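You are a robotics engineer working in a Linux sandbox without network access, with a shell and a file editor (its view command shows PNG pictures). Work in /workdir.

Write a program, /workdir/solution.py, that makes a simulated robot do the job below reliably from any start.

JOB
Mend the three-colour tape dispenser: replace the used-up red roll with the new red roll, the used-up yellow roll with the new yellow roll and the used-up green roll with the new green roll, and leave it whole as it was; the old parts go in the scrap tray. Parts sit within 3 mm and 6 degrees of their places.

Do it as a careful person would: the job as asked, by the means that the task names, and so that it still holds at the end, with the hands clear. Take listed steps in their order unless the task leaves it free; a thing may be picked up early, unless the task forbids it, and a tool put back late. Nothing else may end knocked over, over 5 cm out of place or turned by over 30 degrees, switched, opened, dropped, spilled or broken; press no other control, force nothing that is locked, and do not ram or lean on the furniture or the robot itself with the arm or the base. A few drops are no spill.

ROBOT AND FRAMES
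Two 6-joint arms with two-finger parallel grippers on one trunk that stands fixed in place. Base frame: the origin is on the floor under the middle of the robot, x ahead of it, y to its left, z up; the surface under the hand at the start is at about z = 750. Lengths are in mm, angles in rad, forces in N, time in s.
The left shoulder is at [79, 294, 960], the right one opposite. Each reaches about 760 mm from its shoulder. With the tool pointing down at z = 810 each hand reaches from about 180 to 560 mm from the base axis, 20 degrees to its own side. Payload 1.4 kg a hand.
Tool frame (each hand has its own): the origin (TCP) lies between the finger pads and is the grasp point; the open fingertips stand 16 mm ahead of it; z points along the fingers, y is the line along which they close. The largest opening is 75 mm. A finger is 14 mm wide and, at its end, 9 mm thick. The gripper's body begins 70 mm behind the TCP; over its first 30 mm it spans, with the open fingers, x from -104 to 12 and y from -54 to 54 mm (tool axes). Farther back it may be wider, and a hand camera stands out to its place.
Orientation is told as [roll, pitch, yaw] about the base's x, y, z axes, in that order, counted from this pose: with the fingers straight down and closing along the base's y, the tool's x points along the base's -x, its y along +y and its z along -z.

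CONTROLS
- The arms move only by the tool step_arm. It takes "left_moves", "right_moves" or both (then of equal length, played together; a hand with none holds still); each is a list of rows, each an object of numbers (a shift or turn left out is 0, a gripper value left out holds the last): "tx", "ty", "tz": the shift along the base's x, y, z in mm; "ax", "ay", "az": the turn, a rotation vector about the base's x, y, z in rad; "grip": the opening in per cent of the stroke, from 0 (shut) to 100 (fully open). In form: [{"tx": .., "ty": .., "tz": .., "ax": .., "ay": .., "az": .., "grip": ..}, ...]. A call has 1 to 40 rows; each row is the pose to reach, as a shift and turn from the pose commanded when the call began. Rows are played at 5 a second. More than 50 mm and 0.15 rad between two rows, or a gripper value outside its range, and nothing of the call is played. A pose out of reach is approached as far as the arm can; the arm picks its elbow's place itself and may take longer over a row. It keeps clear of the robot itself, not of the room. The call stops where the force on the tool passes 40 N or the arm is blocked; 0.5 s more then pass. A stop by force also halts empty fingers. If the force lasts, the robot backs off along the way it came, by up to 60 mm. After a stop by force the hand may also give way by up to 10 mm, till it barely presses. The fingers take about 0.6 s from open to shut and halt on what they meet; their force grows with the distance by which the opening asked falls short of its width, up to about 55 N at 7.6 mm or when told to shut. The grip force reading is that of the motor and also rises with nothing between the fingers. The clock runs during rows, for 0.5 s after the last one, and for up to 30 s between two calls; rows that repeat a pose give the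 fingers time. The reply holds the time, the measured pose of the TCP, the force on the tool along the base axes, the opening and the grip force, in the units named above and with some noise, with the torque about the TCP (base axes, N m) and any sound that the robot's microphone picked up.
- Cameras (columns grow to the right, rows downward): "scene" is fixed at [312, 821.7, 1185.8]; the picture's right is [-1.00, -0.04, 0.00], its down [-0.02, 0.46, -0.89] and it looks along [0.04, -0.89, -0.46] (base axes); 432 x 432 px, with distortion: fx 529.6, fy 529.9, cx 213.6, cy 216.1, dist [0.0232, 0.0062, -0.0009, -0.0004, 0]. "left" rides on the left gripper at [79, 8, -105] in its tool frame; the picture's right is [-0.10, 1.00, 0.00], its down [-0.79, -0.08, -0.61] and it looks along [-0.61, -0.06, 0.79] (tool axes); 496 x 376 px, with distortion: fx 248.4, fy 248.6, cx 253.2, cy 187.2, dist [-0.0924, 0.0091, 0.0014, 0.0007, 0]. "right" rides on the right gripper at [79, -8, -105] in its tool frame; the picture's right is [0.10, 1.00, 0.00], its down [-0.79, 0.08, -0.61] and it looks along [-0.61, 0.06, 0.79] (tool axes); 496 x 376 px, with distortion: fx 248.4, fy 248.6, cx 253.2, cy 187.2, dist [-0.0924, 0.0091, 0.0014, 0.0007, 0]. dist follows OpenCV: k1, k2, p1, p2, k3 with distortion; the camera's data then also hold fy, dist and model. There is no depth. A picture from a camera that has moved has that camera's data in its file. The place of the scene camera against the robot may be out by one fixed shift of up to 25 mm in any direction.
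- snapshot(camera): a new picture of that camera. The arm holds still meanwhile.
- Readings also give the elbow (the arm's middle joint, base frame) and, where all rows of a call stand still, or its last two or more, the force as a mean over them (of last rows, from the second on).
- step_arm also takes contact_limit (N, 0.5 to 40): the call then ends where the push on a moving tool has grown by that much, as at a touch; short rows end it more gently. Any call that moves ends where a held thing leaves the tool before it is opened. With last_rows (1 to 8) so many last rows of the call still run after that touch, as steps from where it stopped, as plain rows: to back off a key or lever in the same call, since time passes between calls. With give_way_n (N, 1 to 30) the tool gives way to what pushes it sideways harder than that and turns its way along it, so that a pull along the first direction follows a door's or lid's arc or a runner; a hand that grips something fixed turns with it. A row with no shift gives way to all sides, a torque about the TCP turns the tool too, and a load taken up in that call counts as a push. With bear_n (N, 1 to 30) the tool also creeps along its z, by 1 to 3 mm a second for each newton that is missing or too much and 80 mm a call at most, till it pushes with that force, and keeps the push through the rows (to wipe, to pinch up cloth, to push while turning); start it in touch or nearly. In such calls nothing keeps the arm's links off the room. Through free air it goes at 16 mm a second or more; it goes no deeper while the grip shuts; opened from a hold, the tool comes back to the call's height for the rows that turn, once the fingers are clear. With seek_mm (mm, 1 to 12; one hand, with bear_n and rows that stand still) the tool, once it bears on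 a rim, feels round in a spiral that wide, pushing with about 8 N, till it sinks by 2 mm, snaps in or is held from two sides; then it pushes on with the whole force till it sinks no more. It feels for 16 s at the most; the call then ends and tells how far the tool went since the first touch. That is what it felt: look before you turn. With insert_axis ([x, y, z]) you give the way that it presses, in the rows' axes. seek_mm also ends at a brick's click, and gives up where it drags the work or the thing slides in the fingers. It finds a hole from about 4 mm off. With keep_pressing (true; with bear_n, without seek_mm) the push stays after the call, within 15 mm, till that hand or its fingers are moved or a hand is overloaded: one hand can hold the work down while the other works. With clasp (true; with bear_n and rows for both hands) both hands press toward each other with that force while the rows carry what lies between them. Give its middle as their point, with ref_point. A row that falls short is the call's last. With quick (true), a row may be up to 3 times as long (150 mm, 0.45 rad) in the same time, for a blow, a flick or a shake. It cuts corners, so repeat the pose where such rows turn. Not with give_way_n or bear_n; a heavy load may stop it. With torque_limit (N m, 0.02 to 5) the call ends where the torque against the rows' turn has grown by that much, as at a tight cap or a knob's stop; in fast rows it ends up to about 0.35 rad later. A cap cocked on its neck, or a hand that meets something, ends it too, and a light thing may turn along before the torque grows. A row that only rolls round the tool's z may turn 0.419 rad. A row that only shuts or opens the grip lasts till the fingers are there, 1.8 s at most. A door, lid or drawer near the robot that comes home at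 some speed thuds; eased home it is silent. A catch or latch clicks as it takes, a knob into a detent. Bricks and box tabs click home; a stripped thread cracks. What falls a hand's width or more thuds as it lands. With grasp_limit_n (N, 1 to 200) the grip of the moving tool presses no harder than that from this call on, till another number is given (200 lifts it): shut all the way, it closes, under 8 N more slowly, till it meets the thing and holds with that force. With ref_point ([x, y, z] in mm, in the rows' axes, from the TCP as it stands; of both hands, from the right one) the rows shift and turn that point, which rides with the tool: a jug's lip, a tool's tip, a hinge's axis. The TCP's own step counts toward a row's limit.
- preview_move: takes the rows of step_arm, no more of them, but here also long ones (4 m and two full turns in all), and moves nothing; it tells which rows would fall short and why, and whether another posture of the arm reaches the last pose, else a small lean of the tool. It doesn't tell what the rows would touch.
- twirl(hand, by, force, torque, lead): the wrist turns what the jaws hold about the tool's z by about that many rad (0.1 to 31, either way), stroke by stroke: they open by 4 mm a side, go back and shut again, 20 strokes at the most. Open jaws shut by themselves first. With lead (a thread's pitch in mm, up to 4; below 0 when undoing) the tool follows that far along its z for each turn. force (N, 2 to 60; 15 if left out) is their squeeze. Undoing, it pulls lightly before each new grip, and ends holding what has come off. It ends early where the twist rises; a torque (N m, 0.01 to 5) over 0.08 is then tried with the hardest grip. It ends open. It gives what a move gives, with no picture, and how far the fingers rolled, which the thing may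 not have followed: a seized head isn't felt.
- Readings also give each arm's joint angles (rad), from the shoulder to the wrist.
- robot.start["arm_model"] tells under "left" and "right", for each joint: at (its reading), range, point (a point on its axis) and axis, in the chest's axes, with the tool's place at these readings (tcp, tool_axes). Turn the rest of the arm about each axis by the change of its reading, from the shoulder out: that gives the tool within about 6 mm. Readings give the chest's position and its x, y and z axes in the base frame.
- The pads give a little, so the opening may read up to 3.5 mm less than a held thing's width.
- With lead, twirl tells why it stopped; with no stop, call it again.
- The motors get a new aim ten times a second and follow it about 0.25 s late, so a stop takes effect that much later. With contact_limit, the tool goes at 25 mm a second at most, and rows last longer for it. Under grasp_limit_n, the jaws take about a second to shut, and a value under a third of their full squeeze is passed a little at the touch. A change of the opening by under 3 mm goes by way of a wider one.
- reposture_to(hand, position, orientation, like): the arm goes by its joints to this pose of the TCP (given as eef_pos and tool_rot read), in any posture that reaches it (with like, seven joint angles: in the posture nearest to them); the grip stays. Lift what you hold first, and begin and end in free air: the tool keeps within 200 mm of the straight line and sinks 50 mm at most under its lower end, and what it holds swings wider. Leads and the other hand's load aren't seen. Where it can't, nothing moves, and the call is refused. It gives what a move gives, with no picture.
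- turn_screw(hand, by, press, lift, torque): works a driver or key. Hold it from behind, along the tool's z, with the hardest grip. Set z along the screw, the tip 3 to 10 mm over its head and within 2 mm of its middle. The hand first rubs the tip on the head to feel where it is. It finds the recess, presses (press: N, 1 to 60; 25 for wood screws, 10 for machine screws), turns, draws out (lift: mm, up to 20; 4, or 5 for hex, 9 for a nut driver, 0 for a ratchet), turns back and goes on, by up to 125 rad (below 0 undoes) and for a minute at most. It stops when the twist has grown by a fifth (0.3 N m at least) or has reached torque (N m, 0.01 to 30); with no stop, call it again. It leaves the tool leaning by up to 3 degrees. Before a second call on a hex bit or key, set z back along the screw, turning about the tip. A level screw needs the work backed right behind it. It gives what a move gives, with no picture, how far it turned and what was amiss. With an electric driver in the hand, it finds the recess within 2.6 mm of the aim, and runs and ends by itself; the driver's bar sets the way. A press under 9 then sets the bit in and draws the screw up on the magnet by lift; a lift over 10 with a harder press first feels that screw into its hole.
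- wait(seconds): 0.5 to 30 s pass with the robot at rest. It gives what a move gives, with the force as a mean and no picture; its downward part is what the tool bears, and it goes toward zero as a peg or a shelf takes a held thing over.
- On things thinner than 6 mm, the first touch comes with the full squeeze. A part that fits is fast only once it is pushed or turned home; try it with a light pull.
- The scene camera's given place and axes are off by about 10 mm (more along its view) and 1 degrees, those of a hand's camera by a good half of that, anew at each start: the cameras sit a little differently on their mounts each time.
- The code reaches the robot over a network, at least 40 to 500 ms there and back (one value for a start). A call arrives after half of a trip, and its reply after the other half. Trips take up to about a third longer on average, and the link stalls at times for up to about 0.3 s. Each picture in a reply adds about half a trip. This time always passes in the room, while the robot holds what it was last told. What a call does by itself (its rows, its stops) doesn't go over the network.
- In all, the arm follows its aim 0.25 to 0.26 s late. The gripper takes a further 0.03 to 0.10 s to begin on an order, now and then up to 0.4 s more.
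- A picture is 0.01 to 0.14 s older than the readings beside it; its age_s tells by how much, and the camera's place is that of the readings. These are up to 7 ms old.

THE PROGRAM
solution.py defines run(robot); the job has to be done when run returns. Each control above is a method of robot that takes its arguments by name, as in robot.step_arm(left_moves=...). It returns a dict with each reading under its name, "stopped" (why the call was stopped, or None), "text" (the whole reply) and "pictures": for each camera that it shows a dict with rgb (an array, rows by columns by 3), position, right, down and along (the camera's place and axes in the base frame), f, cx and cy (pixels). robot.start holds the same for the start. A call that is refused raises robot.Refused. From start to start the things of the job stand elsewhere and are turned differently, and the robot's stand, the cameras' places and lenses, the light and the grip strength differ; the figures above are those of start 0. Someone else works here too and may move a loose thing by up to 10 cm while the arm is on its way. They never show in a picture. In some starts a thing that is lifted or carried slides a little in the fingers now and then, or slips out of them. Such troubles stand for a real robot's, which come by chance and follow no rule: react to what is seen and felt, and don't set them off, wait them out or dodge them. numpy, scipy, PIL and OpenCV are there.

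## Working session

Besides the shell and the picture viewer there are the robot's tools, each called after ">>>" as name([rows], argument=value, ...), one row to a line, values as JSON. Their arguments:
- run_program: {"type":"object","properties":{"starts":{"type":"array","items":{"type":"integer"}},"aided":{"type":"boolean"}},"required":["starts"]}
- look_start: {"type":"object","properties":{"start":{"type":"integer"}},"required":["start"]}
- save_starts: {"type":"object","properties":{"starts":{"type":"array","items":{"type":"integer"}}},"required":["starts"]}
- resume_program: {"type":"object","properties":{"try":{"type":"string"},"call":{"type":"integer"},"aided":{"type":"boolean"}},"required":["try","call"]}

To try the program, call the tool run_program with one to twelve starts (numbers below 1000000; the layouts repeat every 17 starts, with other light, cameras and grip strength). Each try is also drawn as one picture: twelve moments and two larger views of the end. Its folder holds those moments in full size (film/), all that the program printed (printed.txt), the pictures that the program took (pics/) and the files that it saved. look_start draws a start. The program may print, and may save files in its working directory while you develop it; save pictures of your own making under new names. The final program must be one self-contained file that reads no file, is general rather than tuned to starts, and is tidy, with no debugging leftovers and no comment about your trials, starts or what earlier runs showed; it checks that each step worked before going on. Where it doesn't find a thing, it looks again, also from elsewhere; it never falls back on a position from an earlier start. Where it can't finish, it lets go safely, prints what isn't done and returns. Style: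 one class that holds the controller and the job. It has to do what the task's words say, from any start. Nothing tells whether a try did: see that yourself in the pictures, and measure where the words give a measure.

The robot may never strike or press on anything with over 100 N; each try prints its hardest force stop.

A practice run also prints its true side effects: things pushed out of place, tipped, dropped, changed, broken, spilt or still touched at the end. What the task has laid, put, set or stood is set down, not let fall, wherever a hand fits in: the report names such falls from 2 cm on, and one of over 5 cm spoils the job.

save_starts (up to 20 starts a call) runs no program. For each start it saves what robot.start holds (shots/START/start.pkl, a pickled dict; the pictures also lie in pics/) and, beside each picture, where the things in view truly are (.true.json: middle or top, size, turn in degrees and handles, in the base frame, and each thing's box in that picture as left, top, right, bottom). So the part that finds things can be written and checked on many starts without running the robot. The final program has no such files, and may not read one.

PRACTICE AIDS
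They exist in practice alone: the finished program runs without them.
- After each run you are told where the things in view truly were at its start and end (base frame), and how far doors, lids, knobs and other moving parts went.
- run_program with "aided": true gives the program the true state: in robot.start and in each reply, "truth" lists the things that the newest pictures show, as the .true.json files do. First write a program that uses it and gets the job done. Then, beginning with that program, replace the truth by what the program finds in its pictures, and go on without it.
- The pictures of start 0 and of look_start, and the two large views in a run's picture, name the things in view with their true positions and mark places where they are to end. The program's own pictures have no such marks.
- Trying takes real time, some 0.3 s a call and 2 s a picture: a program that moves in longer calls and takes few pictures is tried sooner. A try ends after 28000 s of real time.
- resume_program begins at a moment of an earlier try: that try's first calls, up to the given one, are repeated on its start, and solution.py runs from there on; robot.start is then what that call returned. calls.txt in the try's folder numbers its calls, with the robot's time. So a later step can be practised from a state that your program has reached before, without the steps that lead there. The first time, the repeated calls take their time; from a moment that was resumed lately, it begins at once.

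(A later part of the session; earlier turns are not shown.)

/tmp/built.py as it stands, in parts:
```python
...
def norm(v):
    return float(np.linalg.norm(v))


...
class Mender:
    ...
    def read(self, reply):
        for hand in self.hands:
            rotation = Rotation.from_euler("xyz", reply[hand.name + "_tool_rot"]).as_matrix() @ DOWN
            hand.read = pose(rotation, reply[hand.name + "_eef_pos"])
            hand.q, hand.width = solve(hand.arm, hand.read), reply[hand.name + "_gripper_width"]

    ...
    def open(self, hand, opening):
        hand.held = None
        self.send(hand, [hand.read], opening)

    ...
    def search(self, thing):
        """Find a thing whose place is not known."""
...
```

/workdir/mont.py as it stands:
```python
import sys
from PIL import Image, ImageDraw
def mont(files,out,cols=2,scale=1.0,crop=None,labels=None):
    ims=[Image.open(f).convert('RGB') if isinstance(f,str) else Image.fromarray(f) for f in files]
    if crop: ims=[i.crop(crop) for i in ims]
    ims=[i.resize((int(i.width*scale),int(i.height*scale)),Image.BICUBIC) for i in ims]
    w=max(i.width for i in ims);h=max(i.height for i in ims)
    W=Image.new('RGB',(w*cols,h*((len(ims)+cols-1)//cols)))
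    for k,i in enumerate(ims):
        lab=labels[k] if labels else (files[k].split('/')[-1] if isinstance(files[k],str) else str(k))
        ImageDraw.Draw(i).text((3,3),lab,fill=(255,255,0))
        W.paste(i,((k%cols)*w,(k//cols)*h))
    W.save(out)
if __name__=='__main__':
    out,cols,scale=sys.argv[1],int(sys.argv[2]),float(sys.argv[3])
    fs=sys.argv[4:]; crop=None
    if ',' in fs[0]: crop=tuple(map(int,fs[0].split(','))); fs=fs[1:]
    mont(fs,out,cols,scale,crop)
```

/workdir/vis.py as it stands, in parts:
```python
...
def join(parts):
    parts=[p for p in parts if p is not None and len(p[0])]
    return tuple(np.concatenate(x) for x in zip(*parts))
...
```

```bash
cd /workdir; for s in 0 1 3 8 10 13; do tail -1 runs/023_start$s/log.txt; done; ./L 23:10 1 120 | grep -v "approach\|truth"
```

```text
[383 t606] cpu 115.06180544200001
[385 t630] cpu 99.92026568
[384 t648] cpu 101.40735045800001
[360 t703] cpu 102.180964523
[137 t283] cpu 64.408044347
[362 t701] cpu 110.94062685899999
[0 t0] == survey
[22 t46] dispenser [ 384.3 -176.7  796.2] ax[15 99  0] [ 382. -173.  795.] tray False [245. 114. 762.]
[22 t46] red [224.4 -48.3 757.8] [222. -45. 759.]
[22 t46] yellow [ 187.1 -435.9  759.2] [ 189. -434.  759.]
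[22 t46] green [ 439.5 -462.1  756.8] [ 439. -454.  759.]
[22 t46] == draw_spindle red
[22 t46] == pick left used-up red roll
[29 t75]   shut left for 34.0 w 33.3 True other moved 
[31 t77]   held used-up red roll 0.89/82 [-2.7 -0.3 10.2] ax[ 91   1 -41] was [-0.1  0.   8.5] ax[ 92   0 -40] w 33.3
[31 t77]   meeting ('[400.  30. 905.] ax[-54 -54  64]', 'room 4.0 grip', '[ 1.5  0.  27.3] ax[-16   0 -99]', 'q', array([0.4, 0.5, 1.5, 1. , 1.2, 1.4]), array([ 0.7,  0.1
[31 t77] == meet left
[34 t85]   held used-up red roll 0.91/83 [-2.9 -0.2 10.5] ax[ 91   0 -41] was [-2.7 -0.3 10.2] ax[ 91   0 -41] w 33.3
[36 t89]   measure v36 0.62/58 [399.4  28.8 911.6] ax[-54 -55  64] off [ 1.3 -1.7  6.5] 0.3deg
[39 t92]   measure v39 0.82/67 [399.7  29.8 910.7] ax[-54 -55  63] off [ 0.4  1.  -0.8] 0.2deg
[44 t98]   settle right 1 calls err [0.5 0.4 1.3] 0.1deg True
[45 t100]   shut right for 30.0 w 33.2 False other moved [0.3 0.2 0.2]
[50 t104]   settle right 4 calls err [-1.  -0.5  0.8] 0.2deg True
[51 t105]   shut right for 30.0 w 28.7 True other moved [0.4 0.4 0.4]
[52 t106]   shut right for 30.0 w 28.6 True other moved [0.4 0.4 0.4]
[53 t108] !! step_arm None ['heard: pop']
[55 t111]   held used-up red roll 0.61/72 [-2.4 -0.3  9.9] ax[ 92  -2 -40] was [-2.9 -0.2 10.5] ax[ 91   0 -41] w 33.3
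[55 t111] == scrap red
[55 t111] == find_tray
[58 t119]   held used-up red roll 0.64/74 [-3.8 -0.2 11.4] ax[ 92   1 -39] was [-2.4 -0.3  9.9] ax[ 92   0 -40] w 33.3
[60 t123]   held used-up red roll 0.63/74 [-3.9 -0.2 11.5] ax[ 92   1 -39] was [-3.8 -0.2 11.4] ax[ 92   0 -39] w 33.3
[62 t132]   held used-up red roll 0.72/91 [-0.8 -0.   8.3] ax[ 92   2 -39] was [-3.9 -0.2 11.5] ax[ 92   0 -39] w 33.3
[62 t132]   measure v62 0.86/51 [254.2 105.2 745.8] ax[-92  40   0] off [ 5.8 -7.8 -0.7] 0.3deg
[62 t132] == put_down left
[69 t140]   measure v69 0.78/122 [272.7  74.9 771.1] ax[-36  93   1] off [5.  3.8 2.2] 0.8deg
[69 t140] == thread red
[72 t149]   held spindle of the red roll 0.88/46 [-1.2  0.1 31.5] ax[-17   0 -99] was [ 1.3 -0.  30.4] ax[-16   0 -99] w 28.5
[72 t149]   measure v72 0.42/67 [226.6 -46.9 759.7] ax[  1   0 100] off [2.3 1.4 2. ] 0.3deg
[72 t149]   spot v72 new red roll none None
[72 t149] RECOVER the new red roll is not where it was
[76 t155]   holds [(None, 59.1), ('spindle of the red roll', 28.5)]
[76 t155] == thread red
[76 t155] == search new red roll
[79 t162]   spot v79 new red roll FOUND [225.  -49.4 758.8] ax[  1   2 100] sp None 0.84/163 paint 0.97
[82 t172]   held spindle of the red roll 0.88/46 [-1.1  0.1 31.5] ax[-17   0 -99] was [-1.2  0.1 31.5] ax[-17   0 -99] w 28.5
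[82 t172]   measure v82 0.47/75 [224.6 -46.7 760.2] ax[  0   0 100] off [-0.4  2.7  1.4] 0.2deg
[82 t172]   spot v82 new red roll none None
[82 t172] RECOVER the new red roll is not where it was
[85 t177]   holds [(None, 71.1), ('spindle of the red roll', 28.5)]
[85 t177] == thread red
[85 t177] == search new red roll
[88 t184]   spot v88 new red roll FOUND [224.4 -48.9 758.7] ax[  1   2 100] sp None 0.84/162 paint 0.98
[91 t194]   held spindle of the red roll 0.96/50 [-1.4  0.1 31.7] ax[-14   0 -99] was [-1.1  0.1 31.5] ax[-17   0 -99] w 28.5
[91 t194]   measure v91 0.50/84 [225.  -46.8 760.4] ax[  0   0 100] off [0.6 2.1 1.7] 0.2deg
[91 t194]   spot v91 new red roll none [232.9 -48.4 775.7] ax[-100    3    3] sp None 0.30/53 paint 0.64
[91 t194] RECOVER the new red roll is not where it was
[94 t200]   holds [(None, 75.0), ('spindle of the red roll', 28.5)]
[94 t200] == thread red
[94 t200] == search new red roll
[97 t207]   spot v97 new red roll FOUND [224.  -48.7 758.8] ax[  1   1 100] sp None 0.84/162 paint 0.97
[100 t218]   held spindle of the red roll 0.94/49 [-1.4  0.1 31.6] ax[-12   0 -99] was [-1.4  0.1 31.7] ax[-14   0 -99] w 28.5
[100 t218]   measure v100 0.77/132 [225.4 -47.3 760.1] ax[  0   0 100] off [1.4 1.4 1.3] 0.2deg
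[103 t220]   held spindle of the red roll 0.88/44 [-1.9  0.  32.2] ax[-13   2 -99] was [-1.4  0.1 31.6] ax[-12   0 -99] w 28.5
[103 t220]   measure v103 0.31/44 [224.3 -47.6 759.9] ax[  0   0 100] off [-1.1 -0.3 -0.2] 0.3deg
[103 t220]   spot v103 new red roll none None
[103 t220] RECOVER the new red roll is not where it was
[107 t226]   holds [(None, 75.0), ('spindle of the red roll', 28.5)]
[107 t226] == thread red
[107 t226] == search new red roll
[110 t234]   spot v110 new red roll FOUND [223.4 -48.6 758.8] ax[  1   1 100] sp None 0.84/163 paint 0.98
[113 t244]   held spindle of the red roll 0.88/46 [-1.5  0.1 31.9] ax[-15   0 -99] was [-1.9  0.  32.2] ax[-13   0 -99] w 28.5
[113 t244]   measure v113 0.58/90 [224.8 -47.1 759.8] ax[  0   0 100] off [1.4 1.5 1. ] 0.3deg
[113 t244]   spot v113 new red roll none [229.9 -47.8 778. ] ax[-100   -4    2] sp None 0.35/55 paint 0.65
[113 t244] RECOVER the new red roll is not where it was
[116 t248]   holds [(None, 75.0), ('spindle of the red roll', 28.5)]
[116 t248] == set_aside right
[119 t257]   settle right 1 calls err [ 5.8 -4.9  8.5] 2.9deg True
[120 t257]   held spindle of the red roll 1.00/52 [-1.2  0.1 31.6] ax[-17   0 -98] was [-1.5  0.1 31.9] ax[-15   0 -99] w 28.4
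[120 t257] == put_down right
[122 t261] !! step_arm stopped in row 5 (right hand): the force on the tool passed its limit at 43 N (the readings are from after the stop); the commanded pose is now the
[122 t261] == set_aside right
[124 t262]   held spindle of the red roll 0.92/47 [-1.2  0.1 31.6] ax[-18   1 -98] was [-1.2  0.1 31.6] ax[-17   0 -98] w 28.4
[124 t262] == put_down right
[126 t266] !! step_arm stopped in row 6 (right hand): the force on the tool passed its limit at 43 N (the readings are from after the stop); the commanded pose is now the
[126 t266] == draw_spindle yellow
[126 t266] == pick left used-up yellow roll
[137 t283]   settle left 3 calls err [-0.2  1.7 -3.2] 0.4deg False
[137 t283] RECOVER something keeps the left hand from the used-up yellow roll
[137 t283] ABORT too many recoveries
[137 t283] UNFINISHED
[137 t283] cpu 64.408044347
```

```bash
cd /workdir; ./L 23:1 | grep -n "thread green" ; ./L 23:1 | sed -n '/thread green/,$p' | grep -v truth | head -40;  ./L 23:0 | grep -B12 -A14 RECOVER
```

```text
171:[291 t488] == thread green
[291 t488] == thread green
[294 t495]   held spindle of the green roll 0.91/51 [ 1.7 -0.1 30.4] ax[-40   1 -92] was [ 4.7 -0.  28.1] ax[-40   0 -91] w 28.6
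[294 t495]   measure v294 0.91/177 [ 374.5 -425.8  757.7] ax[  1   1 100] off [-5.7 -1.   2.4] 0.9deg
[296 t497]   approach right to 29 err [-0.  -0.7  0.4] q3 2.25
[297 t497]   held spindle of the green roll 0.82/46 [ 1.4 -0.1 30.7] ax[-41   0 -91] was [ 1.7 -0.1 30.4] ax[-40   0 -92] w 28.6
[297 t497]   measure v297 0.82/124 [ 374.5 -425.9  758.1] ax[  0   1 100] off [-0.  -0.1  0.3] 0.8deg
[304 t505]   approach right to 1 err [ 1.3  0.5 -1.1] q3 2.30
[306 t507] == seat green
[306 t507] == pick right new green roll
[308 t509]   measure v308 0.80/132 [ 370.9 -424.9  758.3] ax[  0   0 100] off [-3.6  1.   0.2] 0.3deg
[312 t515]   approach right to 0 err [ 0.3 -0.5  0.8] q3 2.32
[313 t520]   shut right for 54.0 w 57.6 False other moved 
[313 t520] RECOVER the right hand closed to 57.6 mm at the new green roll
[318 t527]   holds [(None, 59.3), (None, 69.1)]
[318 t527] == seat green
[318 t527] == pick right new green roll
[320 t529]   measure v320 0.82/136 [ 372.3 -426.3  758.1] ax[  0   0 100] off [ 1.4 -1.4 -0.2] 0.4deg
[324 t534]   approach right to 0 err [ 0.8 -1.1  1.1] q3 2.31
[327 t537]   settle right 3 calls err [ 1.1 -0.8  0.9] 0.5deg True
[328 t543]   shut right for 54.0 w 57.4 False other moved 
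[328 t543] RECOVER the right hand closed to 57.4 mm at the new green roll
[333 t550]   holds [(None, 71.3), (None, 69.4)]
[333 t550] == seat green
[333 t550] == pick right new green roll
[335 t552]   measure v335 0.84/138 [ 373.3 -427.2  758.2] ax[  0   0 100] off [ 1.  -0.9  0.2] 0.0deg
[339 t558]   approach right to 0 err [-0.5  0.6  1.2] q3 2.31
[341 t560]   settle right 2 calls err [-0.1  0.5  0.6] 0.2deg True
[342 t566]   shut right for 54.0 w 56.7 False other moved 
[342 t566] RECOVER the right hand closed to 56.7 mm at the new green roll
[347 t572]   holds [(None, 75.1), (None, 68.9)]
[347 t572] == seat green
[347 t572] == pick right new green roll
[349 t574]   measure v349 0.84/139 [ 374.8 -430.2  758.2] ax[  0   0 100] off [ 1.5 -3.1 -0. ] 0.2deg
[353 t580]   approach right to 0 err [0.4 0.1 1.2] q3 2.30
[354 t580]   settle right 1 calls err [0.3 0.  1.1] 0.2deg True
[355 t586]   shut right for 54.0 w 56.3 False other moved 
[355 t586] RECOVER the right hand closed to 56.3 mm at the new green roll
[360 t592]   holds [(None, 75.1), (None, 68.4)]
[361 t595] == seat green
[361 t595] == pick right new green roll
[62 t126]   measure v62 0.86/170 [576.3 -38.  750.8] ax[  1   1 100] off [-5.5 -0.6 -6.4] 0.8deg
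[64 t129]   approach right to 29 err [1.7 0.8 4.4] q3 0.83
[65 t129]   held spindle of the red roll 0.69/40 [ 4.9  0.6 29.1] ax[-45  -1 -89] was [ 4.7  0.6 29.8] ax[-46   0 -89] w 28.9
[65 t129]   measure v65 0.89/150 [575.8 -37.3 751.2] ax[  1   1 100] off [-0.5  0.7  0.4] 0.8deg
[72 t137]   approach right to 1 err [ 1.4 -0.4  0.5] q3 0.89
[74 t140] == seat red
[74 t140] == pick right new red roll
[76 t142]   measure v76 0.69/115 [576.8 -37.8 751.8] ax[  1   1 100] off [ 1.  -0.5  0.6] 0.7deg
[80 t148]   approach right to 0 err [0.5 0.1 1.3] q3 0.88
[83 t150]   settle right 3 calls err [ 1.  -1.3 -0.7] 0.3deg True
[84 t152]   shut right for 54.0 w 53.3 True other moved 
[85 t154] !! step_arm stopped in row 6 (right hand): the held thing left the tool; the commanded pose is now the measured one ['stopped in row 6 (right hand): the held th
[85 t154] RECOVER the right arm stopped: stopped in row 6 (right hand): the held thing left the tool; the commanded pose is now the measured one
[85 t154]   truth [('ribbed spindle', [566.0, -44.0, 774.0], 175), ('red roll', [566.0, -45.0, 759.0], 0), ('yellow roll', [265.0, -298.0, 759.0], 0), ('green roll', [370
[90 t160]   holds [(None, 59.1), (None, 40.5)]
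[90 t160] == seat red
[90 t160] == search new red roll
[92 t162]   spot v92 new red roll FOUND [565.2 -44.3 760.2] ax[ -2  -1 100] sp 15.0 0.73/123 paint 0.89
[92 t162] == pick right new red roll
[94 t168]   measure v94 0.76/125 [571.9 -40.7 755. ] ax[  1   0 100] off [ 6.7  3.5 -5.2] 0.7deg
[98 t174]   approach right to 0 err [-0.2  0.2  1.4] q3 0.79
[99 t175]   settle right 1 calls err [-0.5  0.7 -0.7] 0.3deg True
[100 t176]   shut right for 54.0 w 53.3 True other moved 
[102 t178]   held new red roll 0.81/101 [-1.   0.3 10.1] ax[-37   0 -93] was [ 0.5 -0.  11.4] ax[-40   0 -91] w 53.3
[102 t178] == hand_over right
[102 t178]   meeting ('[330. -50. 905.] ax[ 24 -91  34]', 'room 6.6 grip', '[1.6 0.  7.9] ax[-82   0  57]', 'q', array([ 0.3,  0.2,  2.4, -0.2,  0.6,  0.9]), array([ 0.7,
[102 t178] == meet right
```

```bash
cd /workdir; python3 - <<'E'
import cv2
b=cv2.imread('runs/023_start1/dbg/bare.png');cv2.imwrite('/tmp/bare.png',cv2.resize(b,None,fx=3,fy=3,interpolation=cv2.INTER_NEAREST))
E
python3 mont.py /tmp/m.png 3 0.6 runs/023_start1/dbg/{294_r,308_r}.jpg /tmp/bare.png runs/023_start10/dbg/{072_r,103_r,120_r}.jpg; ./C 23:10 117 137
```

```text
117 t252 r13 [ 177.1 -222.6   43.7] gNone | L [301.2 397.7 994.3] F[0 0 0] w75.0 R [ 393.5 -265.2  898.9] F[ 2 -1  1] w28.5 
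118 t255 r13 [ -78.7 -308.8  -56.2] gNone | L [300.2 397.8 994.1] F[2 1 0] w75.0 R [ 318.3 -575.6  856.7] F[-3  4 10] w28.5 
119 t257 r5 [ -6.7   1.2 -12.6] gNone | L [300.3 397.6 994.1] F[0 1 0] w75.0 R [ 317.5 -579.3  852.3] F[-5  8 11] w28.4 
120 snapshot []
121 t260 r5 [ -5.8   4.  -37. ] gNone | L [300.2 397.6 994.1] F[1 0 0] w75.0 R [ 319.  -581.4  843.9] F[-8 14 25] w28.4 
122 t261 r7 [ -7.    6.4 -40.8] gNone | L [300.4 397.5 994.1] F[0 0 0] w75.0 R [ 317.3 -578.9  851. ] F[1 1 1] w28.4 stopped in row 5 (right hand): the force on the tool passed its limit at 43 N (the readings are from after the stop); the commanded pose is now the measured one
123 t262 r1 [-6.   4.6 -7.3] gNone | L [300.3 397.6 994.1] F[0 0 0] w75.0 R [ 319.2 -579.7  851.3] F[-4  8  6] w28.4 
124 snapshot []
125 t265 r5 [ -7.8   4.  -36.2] gNone | L [300.3 397.6 994.1] F[0 0 0] w75.0 R [ 320.  -581.7  847.4] F[-8 13 24] w28.6 
126 t266 r7 [ -8.1   6.8 -44.4] gNone | L [300.3 397.5 994.1] F[ 1 -1  0] w75.0 R [ 319.9 -579.4  850.3] F[0 0 0] w28.3 stopped in row 6 (right hand): the force on the tool passed its limit at 43 N (the readings are from after the stop); the commanded pose is now the measured one
127 t269 r10 [-17.5 181.  137.8] gNone | L [300.3 397.5 994.1] F[1 0 0] w75.0 R [ 302.3 -400.9  979.5] F[1 0 0] w28.3 
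128 t274 l11 [ 167.3 -240.3  -39.6] g64 | L [466.8 161.7 955.2] F[-6  1 -2] w48.1 R [ 302.3 -400.9  979.5] F[0 0 0] w28.3 
129 t276 l10 [ -83.  -326.9 -102.5] g64 | L [ 382.2 -167.6  853.6] F[-5  6  0] w48.1 R [ 302.4 -400.8  979.5] F[ 0 -1 -1] w28.3 
130 snapshot []
131 t278 l3 [  1.   -3.7 -24.5] gNone | L [ 384.6 -174.3  830.5] F[-3  4  1] w48.1 R [ 302.4 -400.8  979.5] F[0 0 0] w28.3 
132 t279 l3 [ -0.2   2.7 -13.6] gNone | L [ 385.7 -171.9  818.6] F[0 0 0] w48.1 R [ 302.4 -400.7  979.5] F[0 0 0] w28.3 
133 t280 l2 [-1.2  0.3 -9.7] gNone | L [ 382.9 -171.9  806.6] F[0 1 2] w48.1 R [ 302.4 -400.7  979.6] F[1 0 0] w28.3 
134 t281 l2 [ 1.6  0.3 -3.8] gNone | L [ 385.9 -172.2  804.9] F[0 0 0] w48.1 R [ 302.4 -400.7  979.6] F[0 1 0] w28.3 
135 t282 l1 [-1.4  0.6 -2.1] gNone | L [ 384.5 -169.6  798.7] F[-2  1  0] w48.1 R [ 302.4 -400.7  979.6] F[0 0 0] w28.3 
136 t282 l2 [-0.  -2.   4.1] gNone | L [ 383.9 -173.7  804.7] F[ 3 -2 -2] w48.1 R [ 302.4 -400.7  979.6] F[ 1 -1 -1] w28.3 
137 t283 l1 [ 0.6  2.1 -1.9] gNone | L [ 384.3 -170.   799.6] F[ 6 -7 -1] w48.1 R [ 302.4 -400.7  979.6] F[0 0 1] w28.3 
```

View /tmp/m.png

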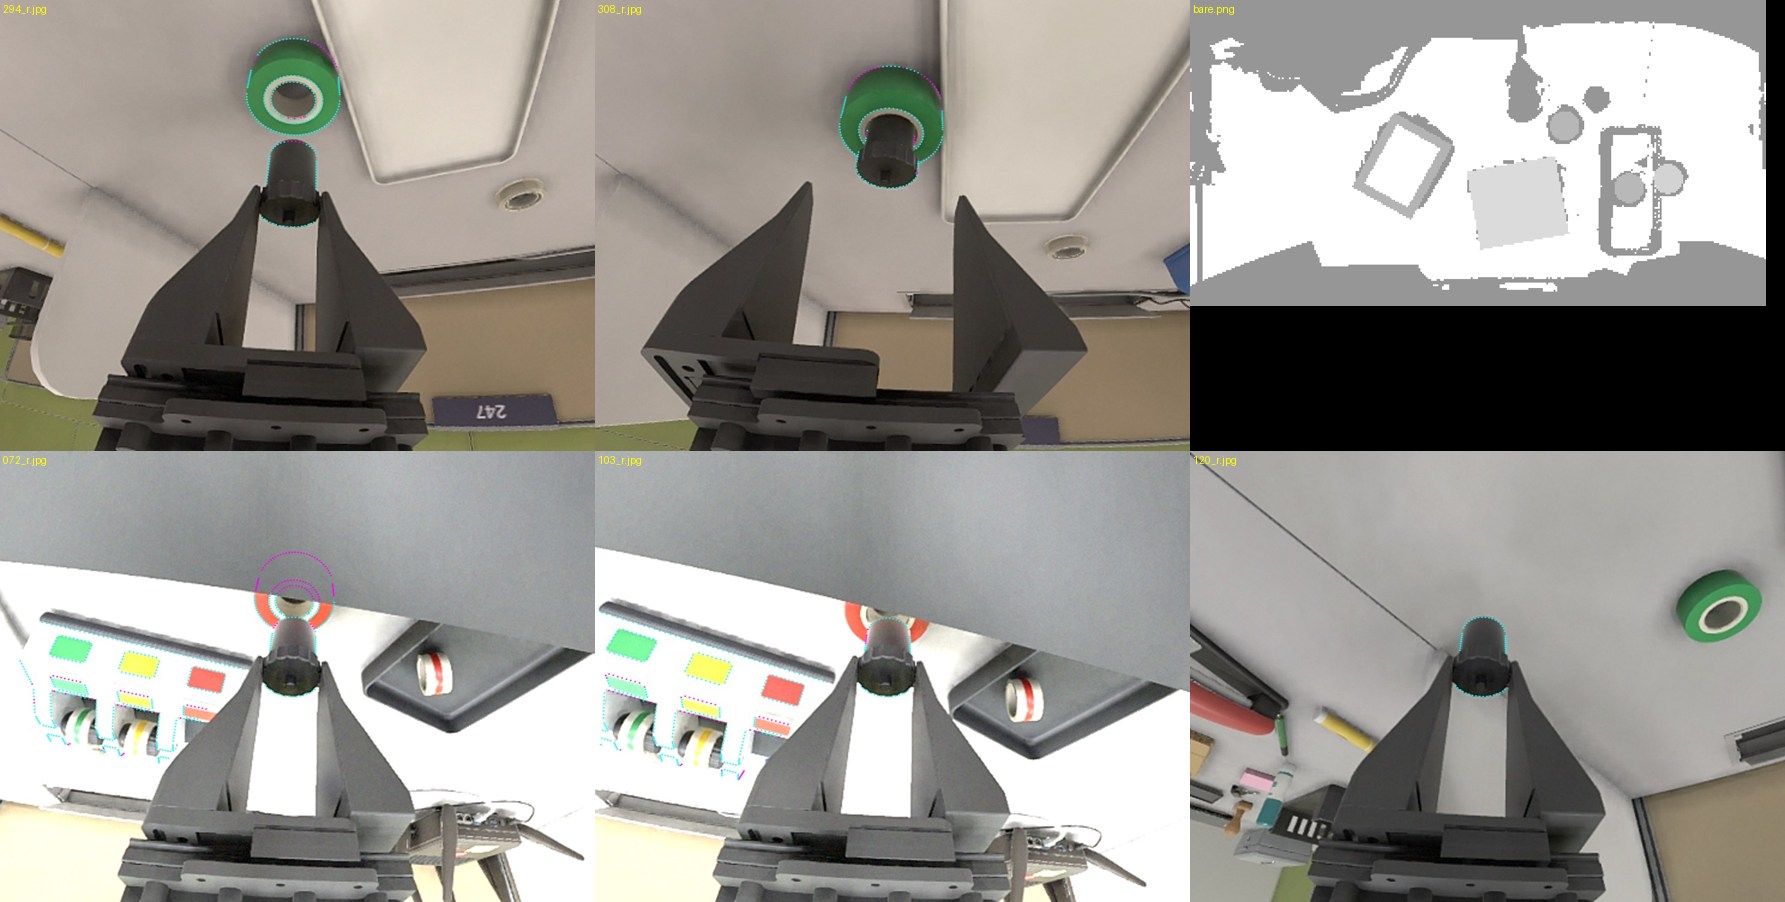

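```bash
cd /workdir; cat > S <<'E'
#!/usr/bin/env python3
# anomalies of a run: S run[:start]
import sys,glob,re,numpy as np
r,s=(sys.argv[1]+':*').split(':')[:2]
for d in sorted(glob.glob(f'/workdir/runs/{int(r):03d}_start{s}'),key=lambda d:int(d.split('start')[-1])):
    L=open(d+'/log.txt').read().split('\n');step='';out=[];ins=[];col=[]
    for l in L:
        if '==' in l: step=l.split('==')[1].strip()[:26]
        vec=lambda key:np.array(re.search(key+r' \[([^\]]*)\]',l).group(1).split(),float)
        m=re.search(r' (\d\.\d\d)/(\d+)',l);odd=False
        if 'RECOVER' in l or 'ABORT' in l or 'Traceback' in l or 'Error' in l or 'REJECTED' in l or ' spot ' in l or '== search' in l or '== set_aside' in l: odd=True
        elif '!!' in l: odd=not re.search(r"None \['heard: (pop|snap)'\]",l)
        elif 'shut right for 30' in l: col.append('+' if 'True' in l else '-')
        elif 'shut' in l: odd='False' in l
        elif 'settle' in l: odd='False' in l or norm>7 if (norm:=np.linalg.norm(vec('err'))) else False
        elif 'approach' in l: odd=np.linalg.norm(vec('err'))>4.5
        elif 'measure' in l and m:
            odd=float(m.group(1))<.62 or np.linalg.norm(vec('off'))>15
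            if 'inspect' in step: ins.append(f"{m.group(1)} {np.linalg.norm(vec('off')):.1f}mm {l.split()[-1]}")
        elif ' held ' in l and m:
            a=np.array(re.findall(r'(?<!ax)\[([^\]t]*)\]',l)[0].split(),float);odd=float(m.group(1))<.56 or np.linalg.norm(a-vec('was'))>5.5
        if odd: out.append(f'   {step:26}|'+re.sub(r'\s+',' ',l)[:150])
    print(d.split('/')[-1],L[-3:-1],'collar',''.join(col).replace('++','+'),'inspect',ins);print('\n'.join(out[:int(sys.argv[2]) if len(sys.argv)>2 else 30]))
E
chmod +x S; for s in 0 3 8 13; do ./S 23:$s; done; ./S 23:1 8
```

```text
023_start0 ['[383 t606] DONE', '[383 t606] cpu 115.06180544200001'] collar +-++ inspect ['0.95 1.2mm 2.7deg', '0.99 1.0mm 1.8deg', '0.84 0.9mm 1.9deg']
   thread red                |[60 t121] settle left 0 calls err [5. 0.3 5.1] 0.6deg True
   thread red                |[64 t129] approach right to 29 err [1.7 0.8 4.4] q3 0.83
   pick right new red roll   |[85 t154] !! step_arm stopped in row 6 (right hand): the held thing left the tool; the commanded pose is now the measured one ['stopped in row 6 (righ
   pick right new red roll   |[85 t154] RECOVER the right arm stopped: stopped in row 6 (right hand): the held thing left the tool; the commanded pose is now the measured one
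   search new red roll       |[90 t160] == search new red roll
   search new red roll       |[92 t162] spot v92 new red roll FOUND [565.2 -44.3 760.2] ax[ -2 -1 100] sp 15.0 0.73/123 paint 0.89
   meet right                |[103 t184] settle right 0 calls err [ 2.2 3.4 10.3] 2.2deg True
   search new yellow roll    |[148 t244] == search new yellow roll
   search new yellow roll    |[150 t246] spot v150 new yellow roll FOUND [ 272.6 -298.5 759.8] ax[ 2 1 100] sp None 1.00/127 paint 0.99
   scrap yellow              |[187 t306] measure v187 0.00/0 [520.3 351.8 770. ] ax[100 9 -2] off [-0. -0. 0.] 0.0deg
   scrap yellow              |[187 t306] spot v187 used-up red roll none None
   scrap green               |[296 t476] settle left 0 calls err [ 0.4 5.2 -5.2] 1.3deg True
   thread green              |[307 t493] held spindle of the green roll 1.00/52 [-2.2 0.6 32.7] ax[-23 0 -97] was [ 0.6 -0. 27.5] ax[-29 0 -96] w 28.8
   meet right                |[338 t531] measure v338 0.00/0 [328.6 108.8 905.6] ax[-35 -33 87] off [-0. -0. -0.] 0.0deg
   meet right                |[341 t534] !! step_arm None ['left hand out of reach, approached as far as the arm can: row 1 (row 1: the arm would meet the other arm; short by 4.0 m
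   meet right                |[342 t535] !! step_arm None ['left hand out of reach, approached as far as the arm can: row 1 (row 1: the arm would meet the other arm; short by 4.0 m
   meet right                |[342 t535] approach left to 0 err [ 2.3 12.7 5.7] q3 2.13
   meet right                |[343 t536] !! step_arm None ['left hand out of reach, approached as far as the arm can: row 2 (row 2: the arm would meet the other arm; short by 6.0 m
   meet right                |[344 t537] !! step_arm None ['left hand out of reach, approached as far as the arm can: row 2 (row 2: the arm would meet the other arm; short by 5.0 m
   meet right                |[344 t537] settle left 2 calls err [ 2.3 12.7 5.7] 0.2deg False
023_start3 ['[384 t648] DONE', '[384 t648] cpu 101.40735045800001'] collar +++ inspect ['0.94 0.6mm 2.4deg', '0.95 1.7mm 2.3deg', '0.99 1.0mm 2.7deg']
   scrap red                 |[52 t126] settle right 0 calls err [ 2.3 -2.7 6.3] 0.7deg True
   meet right                |[94 t190] measure v94 0.00/0 [329.5 109. 905.3] ax[-26 -41 88] off [ 0. 0. -0.] 0.0deg
   meet right                |[97 t195] !! step_arm None ['left hand out of reach, approached as far as the arm can: row 1 (row 1: the arm would meet the other arm; short by 5.0 mm
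   meet right                |[98 t196] !! step_arm None ['left hand out of reach, approached as far as the arm can: row 1 (row 1: the arm would meet the other arm; short by 4.0 mm
   meet right                |[98 t196] approach left to 0 err [ 1.3 11.7 7.3] q3 2.19
   meet right                |[99 t197] !! step_arm None ['left hand out of reach, approached as far as the arm can: row 2 (row 2: the arm would meet the other arm; short by 6.0 mm
   meet right                |[100 t198] !! step_arm None ['left hand out of reach, approached as far as the arm can: row 1 (row 1: the arm would meet the other arm; short by 3.0 m
   meet right                |[100 t198] settle left 2 calls err [ 1.3 11.7 7.3] 0.2deg False
   seat red                  |[120 t232] settle left 0 calls err [-0.6 -4.4 6.1] 1.9deg True
   set_aside left            |[147 t267] == set_aside left
   set_aside left            |[148 t271] settle left 0 calls err [ 0.7 -1. 8.5] 0.7deg True
   pick left used-up yellow r|[156 t283] settle left 0 calls err [ 3.8 -2.5 7.8] 0.7deg True
   scrap yellow              |[189 t341] measure v189 0.00/0 [453.9 354.4 768.5] ax[-100 8 3] off [ 0. -0. 0.] 0.0deg
   scrap yellow              |[189 t341] spot v189 used-up red roll none None
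   meet right                |[230 t406] measure v230 0.00/0 [330.5 107.7 901.8] ax[-34 -34 88] off [ 0. 0. -0.] 0.0deg
   meet right                |[234 t412] !! step_arm None ['left hand out of reach, approached as far as the arm can: row 2 (row 2: the arm would meet the other arm; short by 5.0 m
   meet right                |[234 t412] approach left to 0 err [0.6 4.8 2.6] q3 2.15
   meet right                |[235 t413] !! step_arm None ['left hand out of reach, approached as far as the arm can: row 2 (row 2: the arm would meet the other arm; short by 6.0 m
   meet right                |[236 t414] !! step_arm None ['left hand out of reach, approached as far as the arm can: row 2 (row 2: the arm would meet the other arm; short by 4.0 m
   meet right                |[236 t414] settle left 2 calls err [0.6 4.8 2.6] 0.2deg False
   seat yellow               |[253 t446] settle right 0 calls err [4.7 0.6 5.8] 0.8deg True
   meet right                |[344 t590] measure v344 0.00/0 [328.8 107.3 902. ] ax[-34 -36 87] off [ 0. 0. -0.] 0.0deg
   meet right                |[348 t595] !! step_arm None ['left hand out of reach, approached as far as the arm can: row 1 (row 1: the arm would meet the other arm; short by 3.0 m
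   meet right                |[349 t596] !! step_arm None ['left hand out of reach, approached as far as the arm can: row 2 (row 2: the arm would meet the other arm; short by 4.0 m
   meet right                |[350 t597] !! step_arm None ['left hand out of reach, approached as far as the arm can: row 2 (row 2: the arm would meet the other arm; short by 3.0 m
   meet right                |[350 t597] settle left 2 calls err [0.8 3.9 1.6] 0.4deg False
023_start8 ['[360 t703] DONE', '[360 t703] cpu 102.180964523'] collar +++ inspect ['0.95 1.8mm 2.3deg', '0.99 0.5mm 0.8deg', '0.94 1.0mm 2.5deg']
   thread red                |[66 t173] held spindle of the red roll 0.94/50 [ 0.8 0.4 35.3] ax[-30 0 -95] was [ 1.6 -0. 28.3] ax[-29 0 -96] w 28.5
   pick right new red roll   |[79 t194] settle right 0 calls err [ 2.8 -0.5 6.5] 0.6deg True
   meet right                |[98 t225] measure v98 0.00/0 [328.8 108.2 902.1] ax[-33 -33 88] off [ 0. 0. -0.] 0.0deg
   inspect new red roll      |[136 t294] settle left 0 calls err [ 6.1 -0.6 4. ] 0.6deg True
   scrap yellow              |[167 t357] measure v167 0.00/0 [425.5 206.6 773.4] ax[-99 12 2] off [ 0. -0. 0.] 0.0deg
   scrap yellow              |[167 t357] spot v167 used-up red roll none [315.2 82.6 819.5] ax[-36 -93 4] sp None 0.30/27 paint 0.76
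   seat yellow               |[228 t468] settle left 0 calls err [-4.2 -1. 6.4] 1.6deg True
   seat yellow               |[239 t481] approach left to 0 err [ 4.3 -4. 12.7] q3 1.44
   seat yellow               |[241 t485] settle left 2 calls err [-2.1 -2.1 -2.2] 1.2deg False
   seat yellow               |[244 t490] !! step_arm None ["left hand out of reach, approached as far as the arm can: row 1 (row 1: the arm can't take that pose from this posture; 
   search new green roll     |[247 t497] == search new green roll
   search new green roll     |[249 t499] spot v249 new green roll FOUND [ 296.5 -371. 758.7] ax[ 0 1 100] sp None 0.89/147 paint 0.82
023_start13 ['[362 t701] DONE', '[362 t701] cpu 110.94062685899999'] collar +++ inspect ['0.93 2.5mm 2.7deg', '0.68 2.0mm 1.6deg', '0.84 0.7mm 2.9deg']
   meet right                |[95 t210] measure v95 0.00/0 [330.3 104.6 905.6] ax[-34 -35 87] off [ 0. 0. -0.] 0.0deg
   scrap yellow              |[165 t343] spot v165 used-up red roll none [356.6 244.5 762.5] ax[-29 33 90] sp None 0.55/17 paint 0.57
   meet right                |[205 t414] measure v205 0.00/0 [329.3 104.5 901.2] ax[-35 -33 88] off [ 0. 0. -0.] 0.0deg
   meet right                |[316 t619] measure v316 0.00/0 [332.6 109. 905.5] ax[-76 -1 65] off [ 0. 0. -0.] 0.0deg
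   meet right                |[319 t624] !! step_arm None ['left hand out of reach, approached as far as the arm can: row 2 (row 2: the arm would meet the other arm; short by 5.0 m
   meet right                |[320 t625] !! step_arm None ['left hand out of reach, approached as far as the arm can: row 1 (row 1: the arm would meet the other arm; short by 4.0 m
   meet right                |[320 t625] approach left to 0 err [ 2.5 10.1 4.2] q3 2.10
   meet right                |[321 t626] !! step_arm None ['left hand out of reach, approached as far as the arm can: row 2 (row 2: the arm would meet the other arm; short by 5.0 m
   meet right                |[322 t627] !! step_arm None ['left hand out of reach, approached as far as the arm can: row 2 (row 2: the arm would meet the other arm; short by 6.0 m
   meet right                |[322 t627] settle left 2 calls err [ 2.5 10.1 4.2] 0.5deg False
   seat green                |[355 t687] approach left to 0 err [0. 0.2 5.4] q3 1.24
023_start1 ['[385 t630] UNFINISHED', '[385 t630] cpu 99.92026568'] collar -+++ inspect ['0.99 0.9mm 2.3deg', '0.98 1.0mm 1.9deg']
   pick right new red roll   |[84 t167] settle right 0 calls err [3.3 1.5 7.2] 0.5deg True
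   meet right                |[99 t188] measure v99 0.00/0 [324.9 29.9 905.7] ax[-77 0 64] off [-0.9 -2.7 0.6] 0.0deg
   meet right                |[103 t192] !! step_arm None ['left hand out of reach, approached as far as the arm can: row 2 (row 2: the arm would meet the other arm; short by 5.0 m
   meet right                |[103 t192] approach left to 0 err [4.2 5.6 3.9] q3 1.90
   meet right                |[104 t193] !! step_arm None ['left hand out of reach, approached as far as the arm can: row 2 (row 2: the arm would meet the other arm; short by 6.0 m
   meet right                |[105 t194] !! step_arm None ['left hand out of reach, approached as far as the arm can: row 2 (row 2: the arm would meet the other arm; short by 5.0 m
   meet right                |[105 t194] settle left 2 calls err [4.2 5.6 3.9] 0.4deg False
   meet right                |[109 t201] held new red roll 0.73/103 [ 3.2 -0.7 20.5] ax[ 91 5 -41] was [ 5.2 -0. 14.9] ax[ 92 0 -40] w 51.7
```

```bash
cd /workdir && ls && wc -l src/*.py && cat dev.py && cat solution.py
```

```text
C
L
S
__pycache__
base.py
dev.py
fit0.py
fit1.pkl
fit1.py
fit2.py
fit3.py
fit4.py
fit5.pkl
fit5.py
lg.py
lk.py
mock.py
mont.py
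old
pics
reach.py
runs
shots
show_truth.py
solution.py
src
start0
sub.py
t_bay.py
t_body.py
t_find.py
t_geo.py
t_hand.py
t_lag.py
t_plan.py
t_spot.py
v
vis.py
x_body.py
x_body2.py
x_drop.py
x_lag.py
zoom.py
  201 src/a_geometry.py
  145 src/b_vision.py
  208 src/c_models.py
  145 src/d_find.py
  197 src/e_robot.py
  268 src/f_see.py
  151 src/g_plan.py
  342 src/h_job.py
 1657 total
# development wrapper: logs, overlays and truth comparison around the real program
import glob,os,pickle,time,traceback,sys
SRC=''.join(open(f).read() for f in sorted(glob.glob('/workdir/src/[a-z]_*.py')))
open('/tmp/built.py','w').write(SRC)
exec(compile(SRC,'/tmp/built.py','exec'))
np.set_printoptions(precision=1,suppress=True,linewidth=200)
BUDGET=420;MAXREC=5
G=Record(rec=0,log=None,n=0,t=0,truth={},view=None,fits=[],calls=[],step='')
def say(*a):
    if G.log: print(f'[{G.n} t{G.t:.0f}]',*a,file=G.log,flush=True)
def draw(v,fits,s=2):
    im=cv2.resize((np.clip(v.image/200,0,1)**.75*255).astype(np.uint8),None,fx=s,fy=s,interpolation=cv2.INTER_CUBIC)
    for f in fits:
        if not hasattr(f,'pixels'): continue
        for q,g in zip(f.pixels,f.good):
            cv2.circle(im,tuple(((q+.5)*s*16-8).astype(int).tolist()),12,(0,255,255) if g else (255,0,255),-1,cv2.LINE_AA,4)
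    return im
VIEWS=[]
_fit=fit
def fit(view,model,guess,slack,play,keep=3):
    f=_fit(view,model,guess,slack,play,keep)
    if not hasattr(view,'fits'): view.fits=[];VIEWS.append(view)
    view.fits.append(f);f.guess=guess
    return f
def flush(keep=0):
    while len(VIEWS)>keep:
        v=VIEWS.pop(0)
        if hasattr(v,'n'): cv2.imwrite(f'dbg/{v.n:03d}_{v.hand.name[0]}.jpg',draw(v,[f for f in v.fits if f.score>.35] or v.fits)[...,::-1],[1,88]);save(G.m,v)
class Spy:
    def __init__(s,r): s.r=r;s.start=r.start;s.Refused=r.Refused;s.keep(r.start)
    def keep(s,res):
        for t in res.get('truth',[]):
            if 'centre' in t and t['name']!='ribbed spindle': G.truth[t['name']]=t
        sp=[t for t in res.get('truth',[]) if t['name']=='ribbed spindle']
        if 'truth' in res: G.spindles=sp;G.fresh=res['truth']
        G.t=res.get('t',G.t)
    def __getattr__(s,k):
        def call(**kw):
            if G.n>=BUDGET: raise KeyboardInterrupt('budget')
            res=getattr(s.r,k)(**kw);G.n+=1;s.keep(res)
            odd=[l[:200] for l in res['text'].split('\n') if any(w in l for w in('reach','heard','short','left the','slip','meet'))]
            if odd or res.get('stopped'): say('!!',k,res.get('stopped'),odd)
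            G.calls.append((k,kw,{a:b for a,b in res.items() if a!='pictures'}))
            return res
        return call
def tru(name):
    t=G.truth.get(name);return None if t is None else np.array(t['centre'])
def desc(T): return f'{T[:3,3]} ax{np.round(T[:3,0]*100).astype(int)}'
class Dev(Mender):
    def view_from(s,hand,picture):
        v=super().view_from(hand,picture);v.n=G.n;v.picture=picture;v.truth=getattr(G,'fresh',None);return v
    def learn(s,view,found):
        b=s.belief.copy();seen=view.camera@found.T
        stands=pose(turn(Z*b[38]),(*b[36:38],795))
        super().learn(view,found)
        say(f'  learn {view.hand.name} v{view.n} {found.score:.2f}/{found.count} miss',seen[:3,3]-stands[:3,3],np.degrees(turn_of(seen@inverse(stands))),'REJECTED' if (b==s.belief).all() else '')
    def look(s,hand):
        before=hand.holds if hand.held else None
        v=super().look(hand)
        if hand.held:
            f=v.fits[0];raw=hand.camera@f.T
            say(f'  held {hand.held.name} {f.score:.2f}/{f.count}',desc(raw),'was',desc(before),'w',hand.width)
        v.step=G.step;v.held=hand.held and hand.held.name;v.holds=getattr(hand,'holds',None)
        return v
    def measure(s,view,model,guess,slack,play,keep=3):
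        f=super().measure(view,model,guess,slack,play,keep)
        if sys._getframe(1).f_code.co_name not in('<listcomp>','best'): say(f'  measure v{getattr(view,"n","")} {f.score:.2f}/{f.count}',desc(f.place),'off',f.place[:3,3]-guess[:3,3],f'{angle(f.place[:3,0],guess[:3,0]):.1f}deg')
        return f
    def settle(s,hand,T,*a,**k):
        n=G.n;ok=super().settle(hand,T,*a,**k);now=s.tool(hand)
        say(f'  settle {hand.name} {G.n-n} calls err',now[:3,3]-T[:3,3],f'{np.degrees(apart(now,T)[1]):.1f}deg',ok);return ok
    def shut(s,hand,force,width):
        ok=super().shut(hand,force,width);say(f'  shut {hand.name} for {width} w',hand.width,ok,'other moved',s.tool(hand.other)[:3,3]-getattr(s,'p0',s.tool(hand.other)[:3,3]) if G.step in('meet',) else '');return ok
    def meeting(s,holder,grips,width):
        p=super().meeting(holder,grips,width)
        say('  meeting',p and (desc(p.place),f'room {p.room:.1f} grip',desc(inverse(p.T)),'q',solve(holder.arm,p.place@inverse(holder.holds)),solve(holder.other.arm,p.place@p.T)));return p
    def approach(s,hand,T,gaps,way=Z):
        s.p0=s.tool(hand.other)[:3,3]
        super().approach(hand,T,gaps,way)
        if gaps: say(f'  approach {hand.name} to {gaps[-1]} err',s.tool(hand)[:3,3]-T[:3,3]-way*gaps[-1],'q3 %.2f'%hand.q[2])
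    def spot(s,view,thing,near,*a):
        f=super().spot(view,thing,near,*a)
        if not a:
            b=f or max(s.fits,key=lambda f:f.score*f.count*f.paint**4,default=None)
            say(f'  spot v{view.n} {thing.name}','FOUND' if f else 'none',b and f'{desc(b.place)} sp {b.spindle} {b.score:.2f}/{b.count} paint {b.paint:.2f}')
            if not hasattr(view,'fits'): view.fits=[];VIEWS.append(view)
            if b and hasattr(b,'pixels'): b.guess=b.T;view.fits.append(b)
        return f
    def recover(s):
        G.rec+=1
        if G.rec>MAXREC: say('RECOVER',sys.exc_info()[1]);raise KeyboardInterrupt('too many recoveries')
        say('RECOVER',sys.exc_info()[1]);say('  truth',[(t['name'],t['centre'],t.get('tilt')) for t in getattr(G,'fresh',[]) if any(k in t['name'] for k in('red','yellow','green','ribbed')) and 'centre' in t and abs(t['centre'][2]-795)>1]);super().recover();say('  holds',[(h.held and h.held.name,h.width) for h in s.hands])
def save(s,v):
    hand=v.hand
    pickle.dump(dict(picture=v.picture,hand=hand.name,q=v.q,width=v.width,other=v.other,camera=v.camera,mount=hand.camera,solids=v.solids,truth=v.truth,step=getattr(v,'step',''),
        held=getattr(v,'held',None),holds=getattr(v,'holds',None),fits=[(f.T,f.guess,f.score,f.count) for f in getattr(v,'fits',[])],dispenser=s.dispenser),open(f'dbg/{v.n:03d}_{hand.name[0]}.pkl','wb'))
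def traced(name):
    base=getattr(Mender,name)
    def f(s,*a,**k):
        G.step=name;say('==',name,*[getattr(x,'name',x) for x in a if isinstance(x,str) or hasattr(x,'name')])
        try: r=base(s,*a,**k)
        except Trouble as e: raise
        if name=='survey':
            for h in s.hands:
                say('cam',h.name,h.camera[:3,3],'terms',np.degrees(s.belief[h.terms]).round(2).tolist())
            say('dispenser',desc(s.dispenser),tru('used-up yellow roll'),'tray',s.tray is not None and desc(s.tray),tru('scrap tray'))
            for c in COLOURS: say(c,s.rolls[c].place is not None and s.rolls[c].place[:3,3],tru(c+' roll'))
            cv2.imwrite('dbg/bare.png',np.uint8(255-s.relief()[::-1,::-1]*3))
        flush(2);return r
    setattr(Dev,name,f)
for name in STEPS if 'STEPS' in globals() else 'survey hand_over meet scrap draw_spindle thread seat push_home inspect search pick put_down set_aside find_tray'.split():
    if hasattr(Mender,name): traced(name)
def run(robot):
    os.makedirs('dbg',exist_ok=True);G.log=open('log.txt','w');t0=time.process_time()
    m=Dev(Spy(robot));G.m=m
    try: m.mend()
    except Trouble as e: say('END',e)
    except KeyboardInterrupt as e: say('ABORT',e)
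    except Exception: say(traceback.format_exc()[-900:])
    say('DONE' if all(t.done for t in m.things[:6]) else 'UNFINISHED');flush();pickle.dump(G.calls,open('calls.pkl','wb'));say('cpu',time.process_time()-t0)
import sys; sys.path.insert(0,'/workdir')
from dev import run
```

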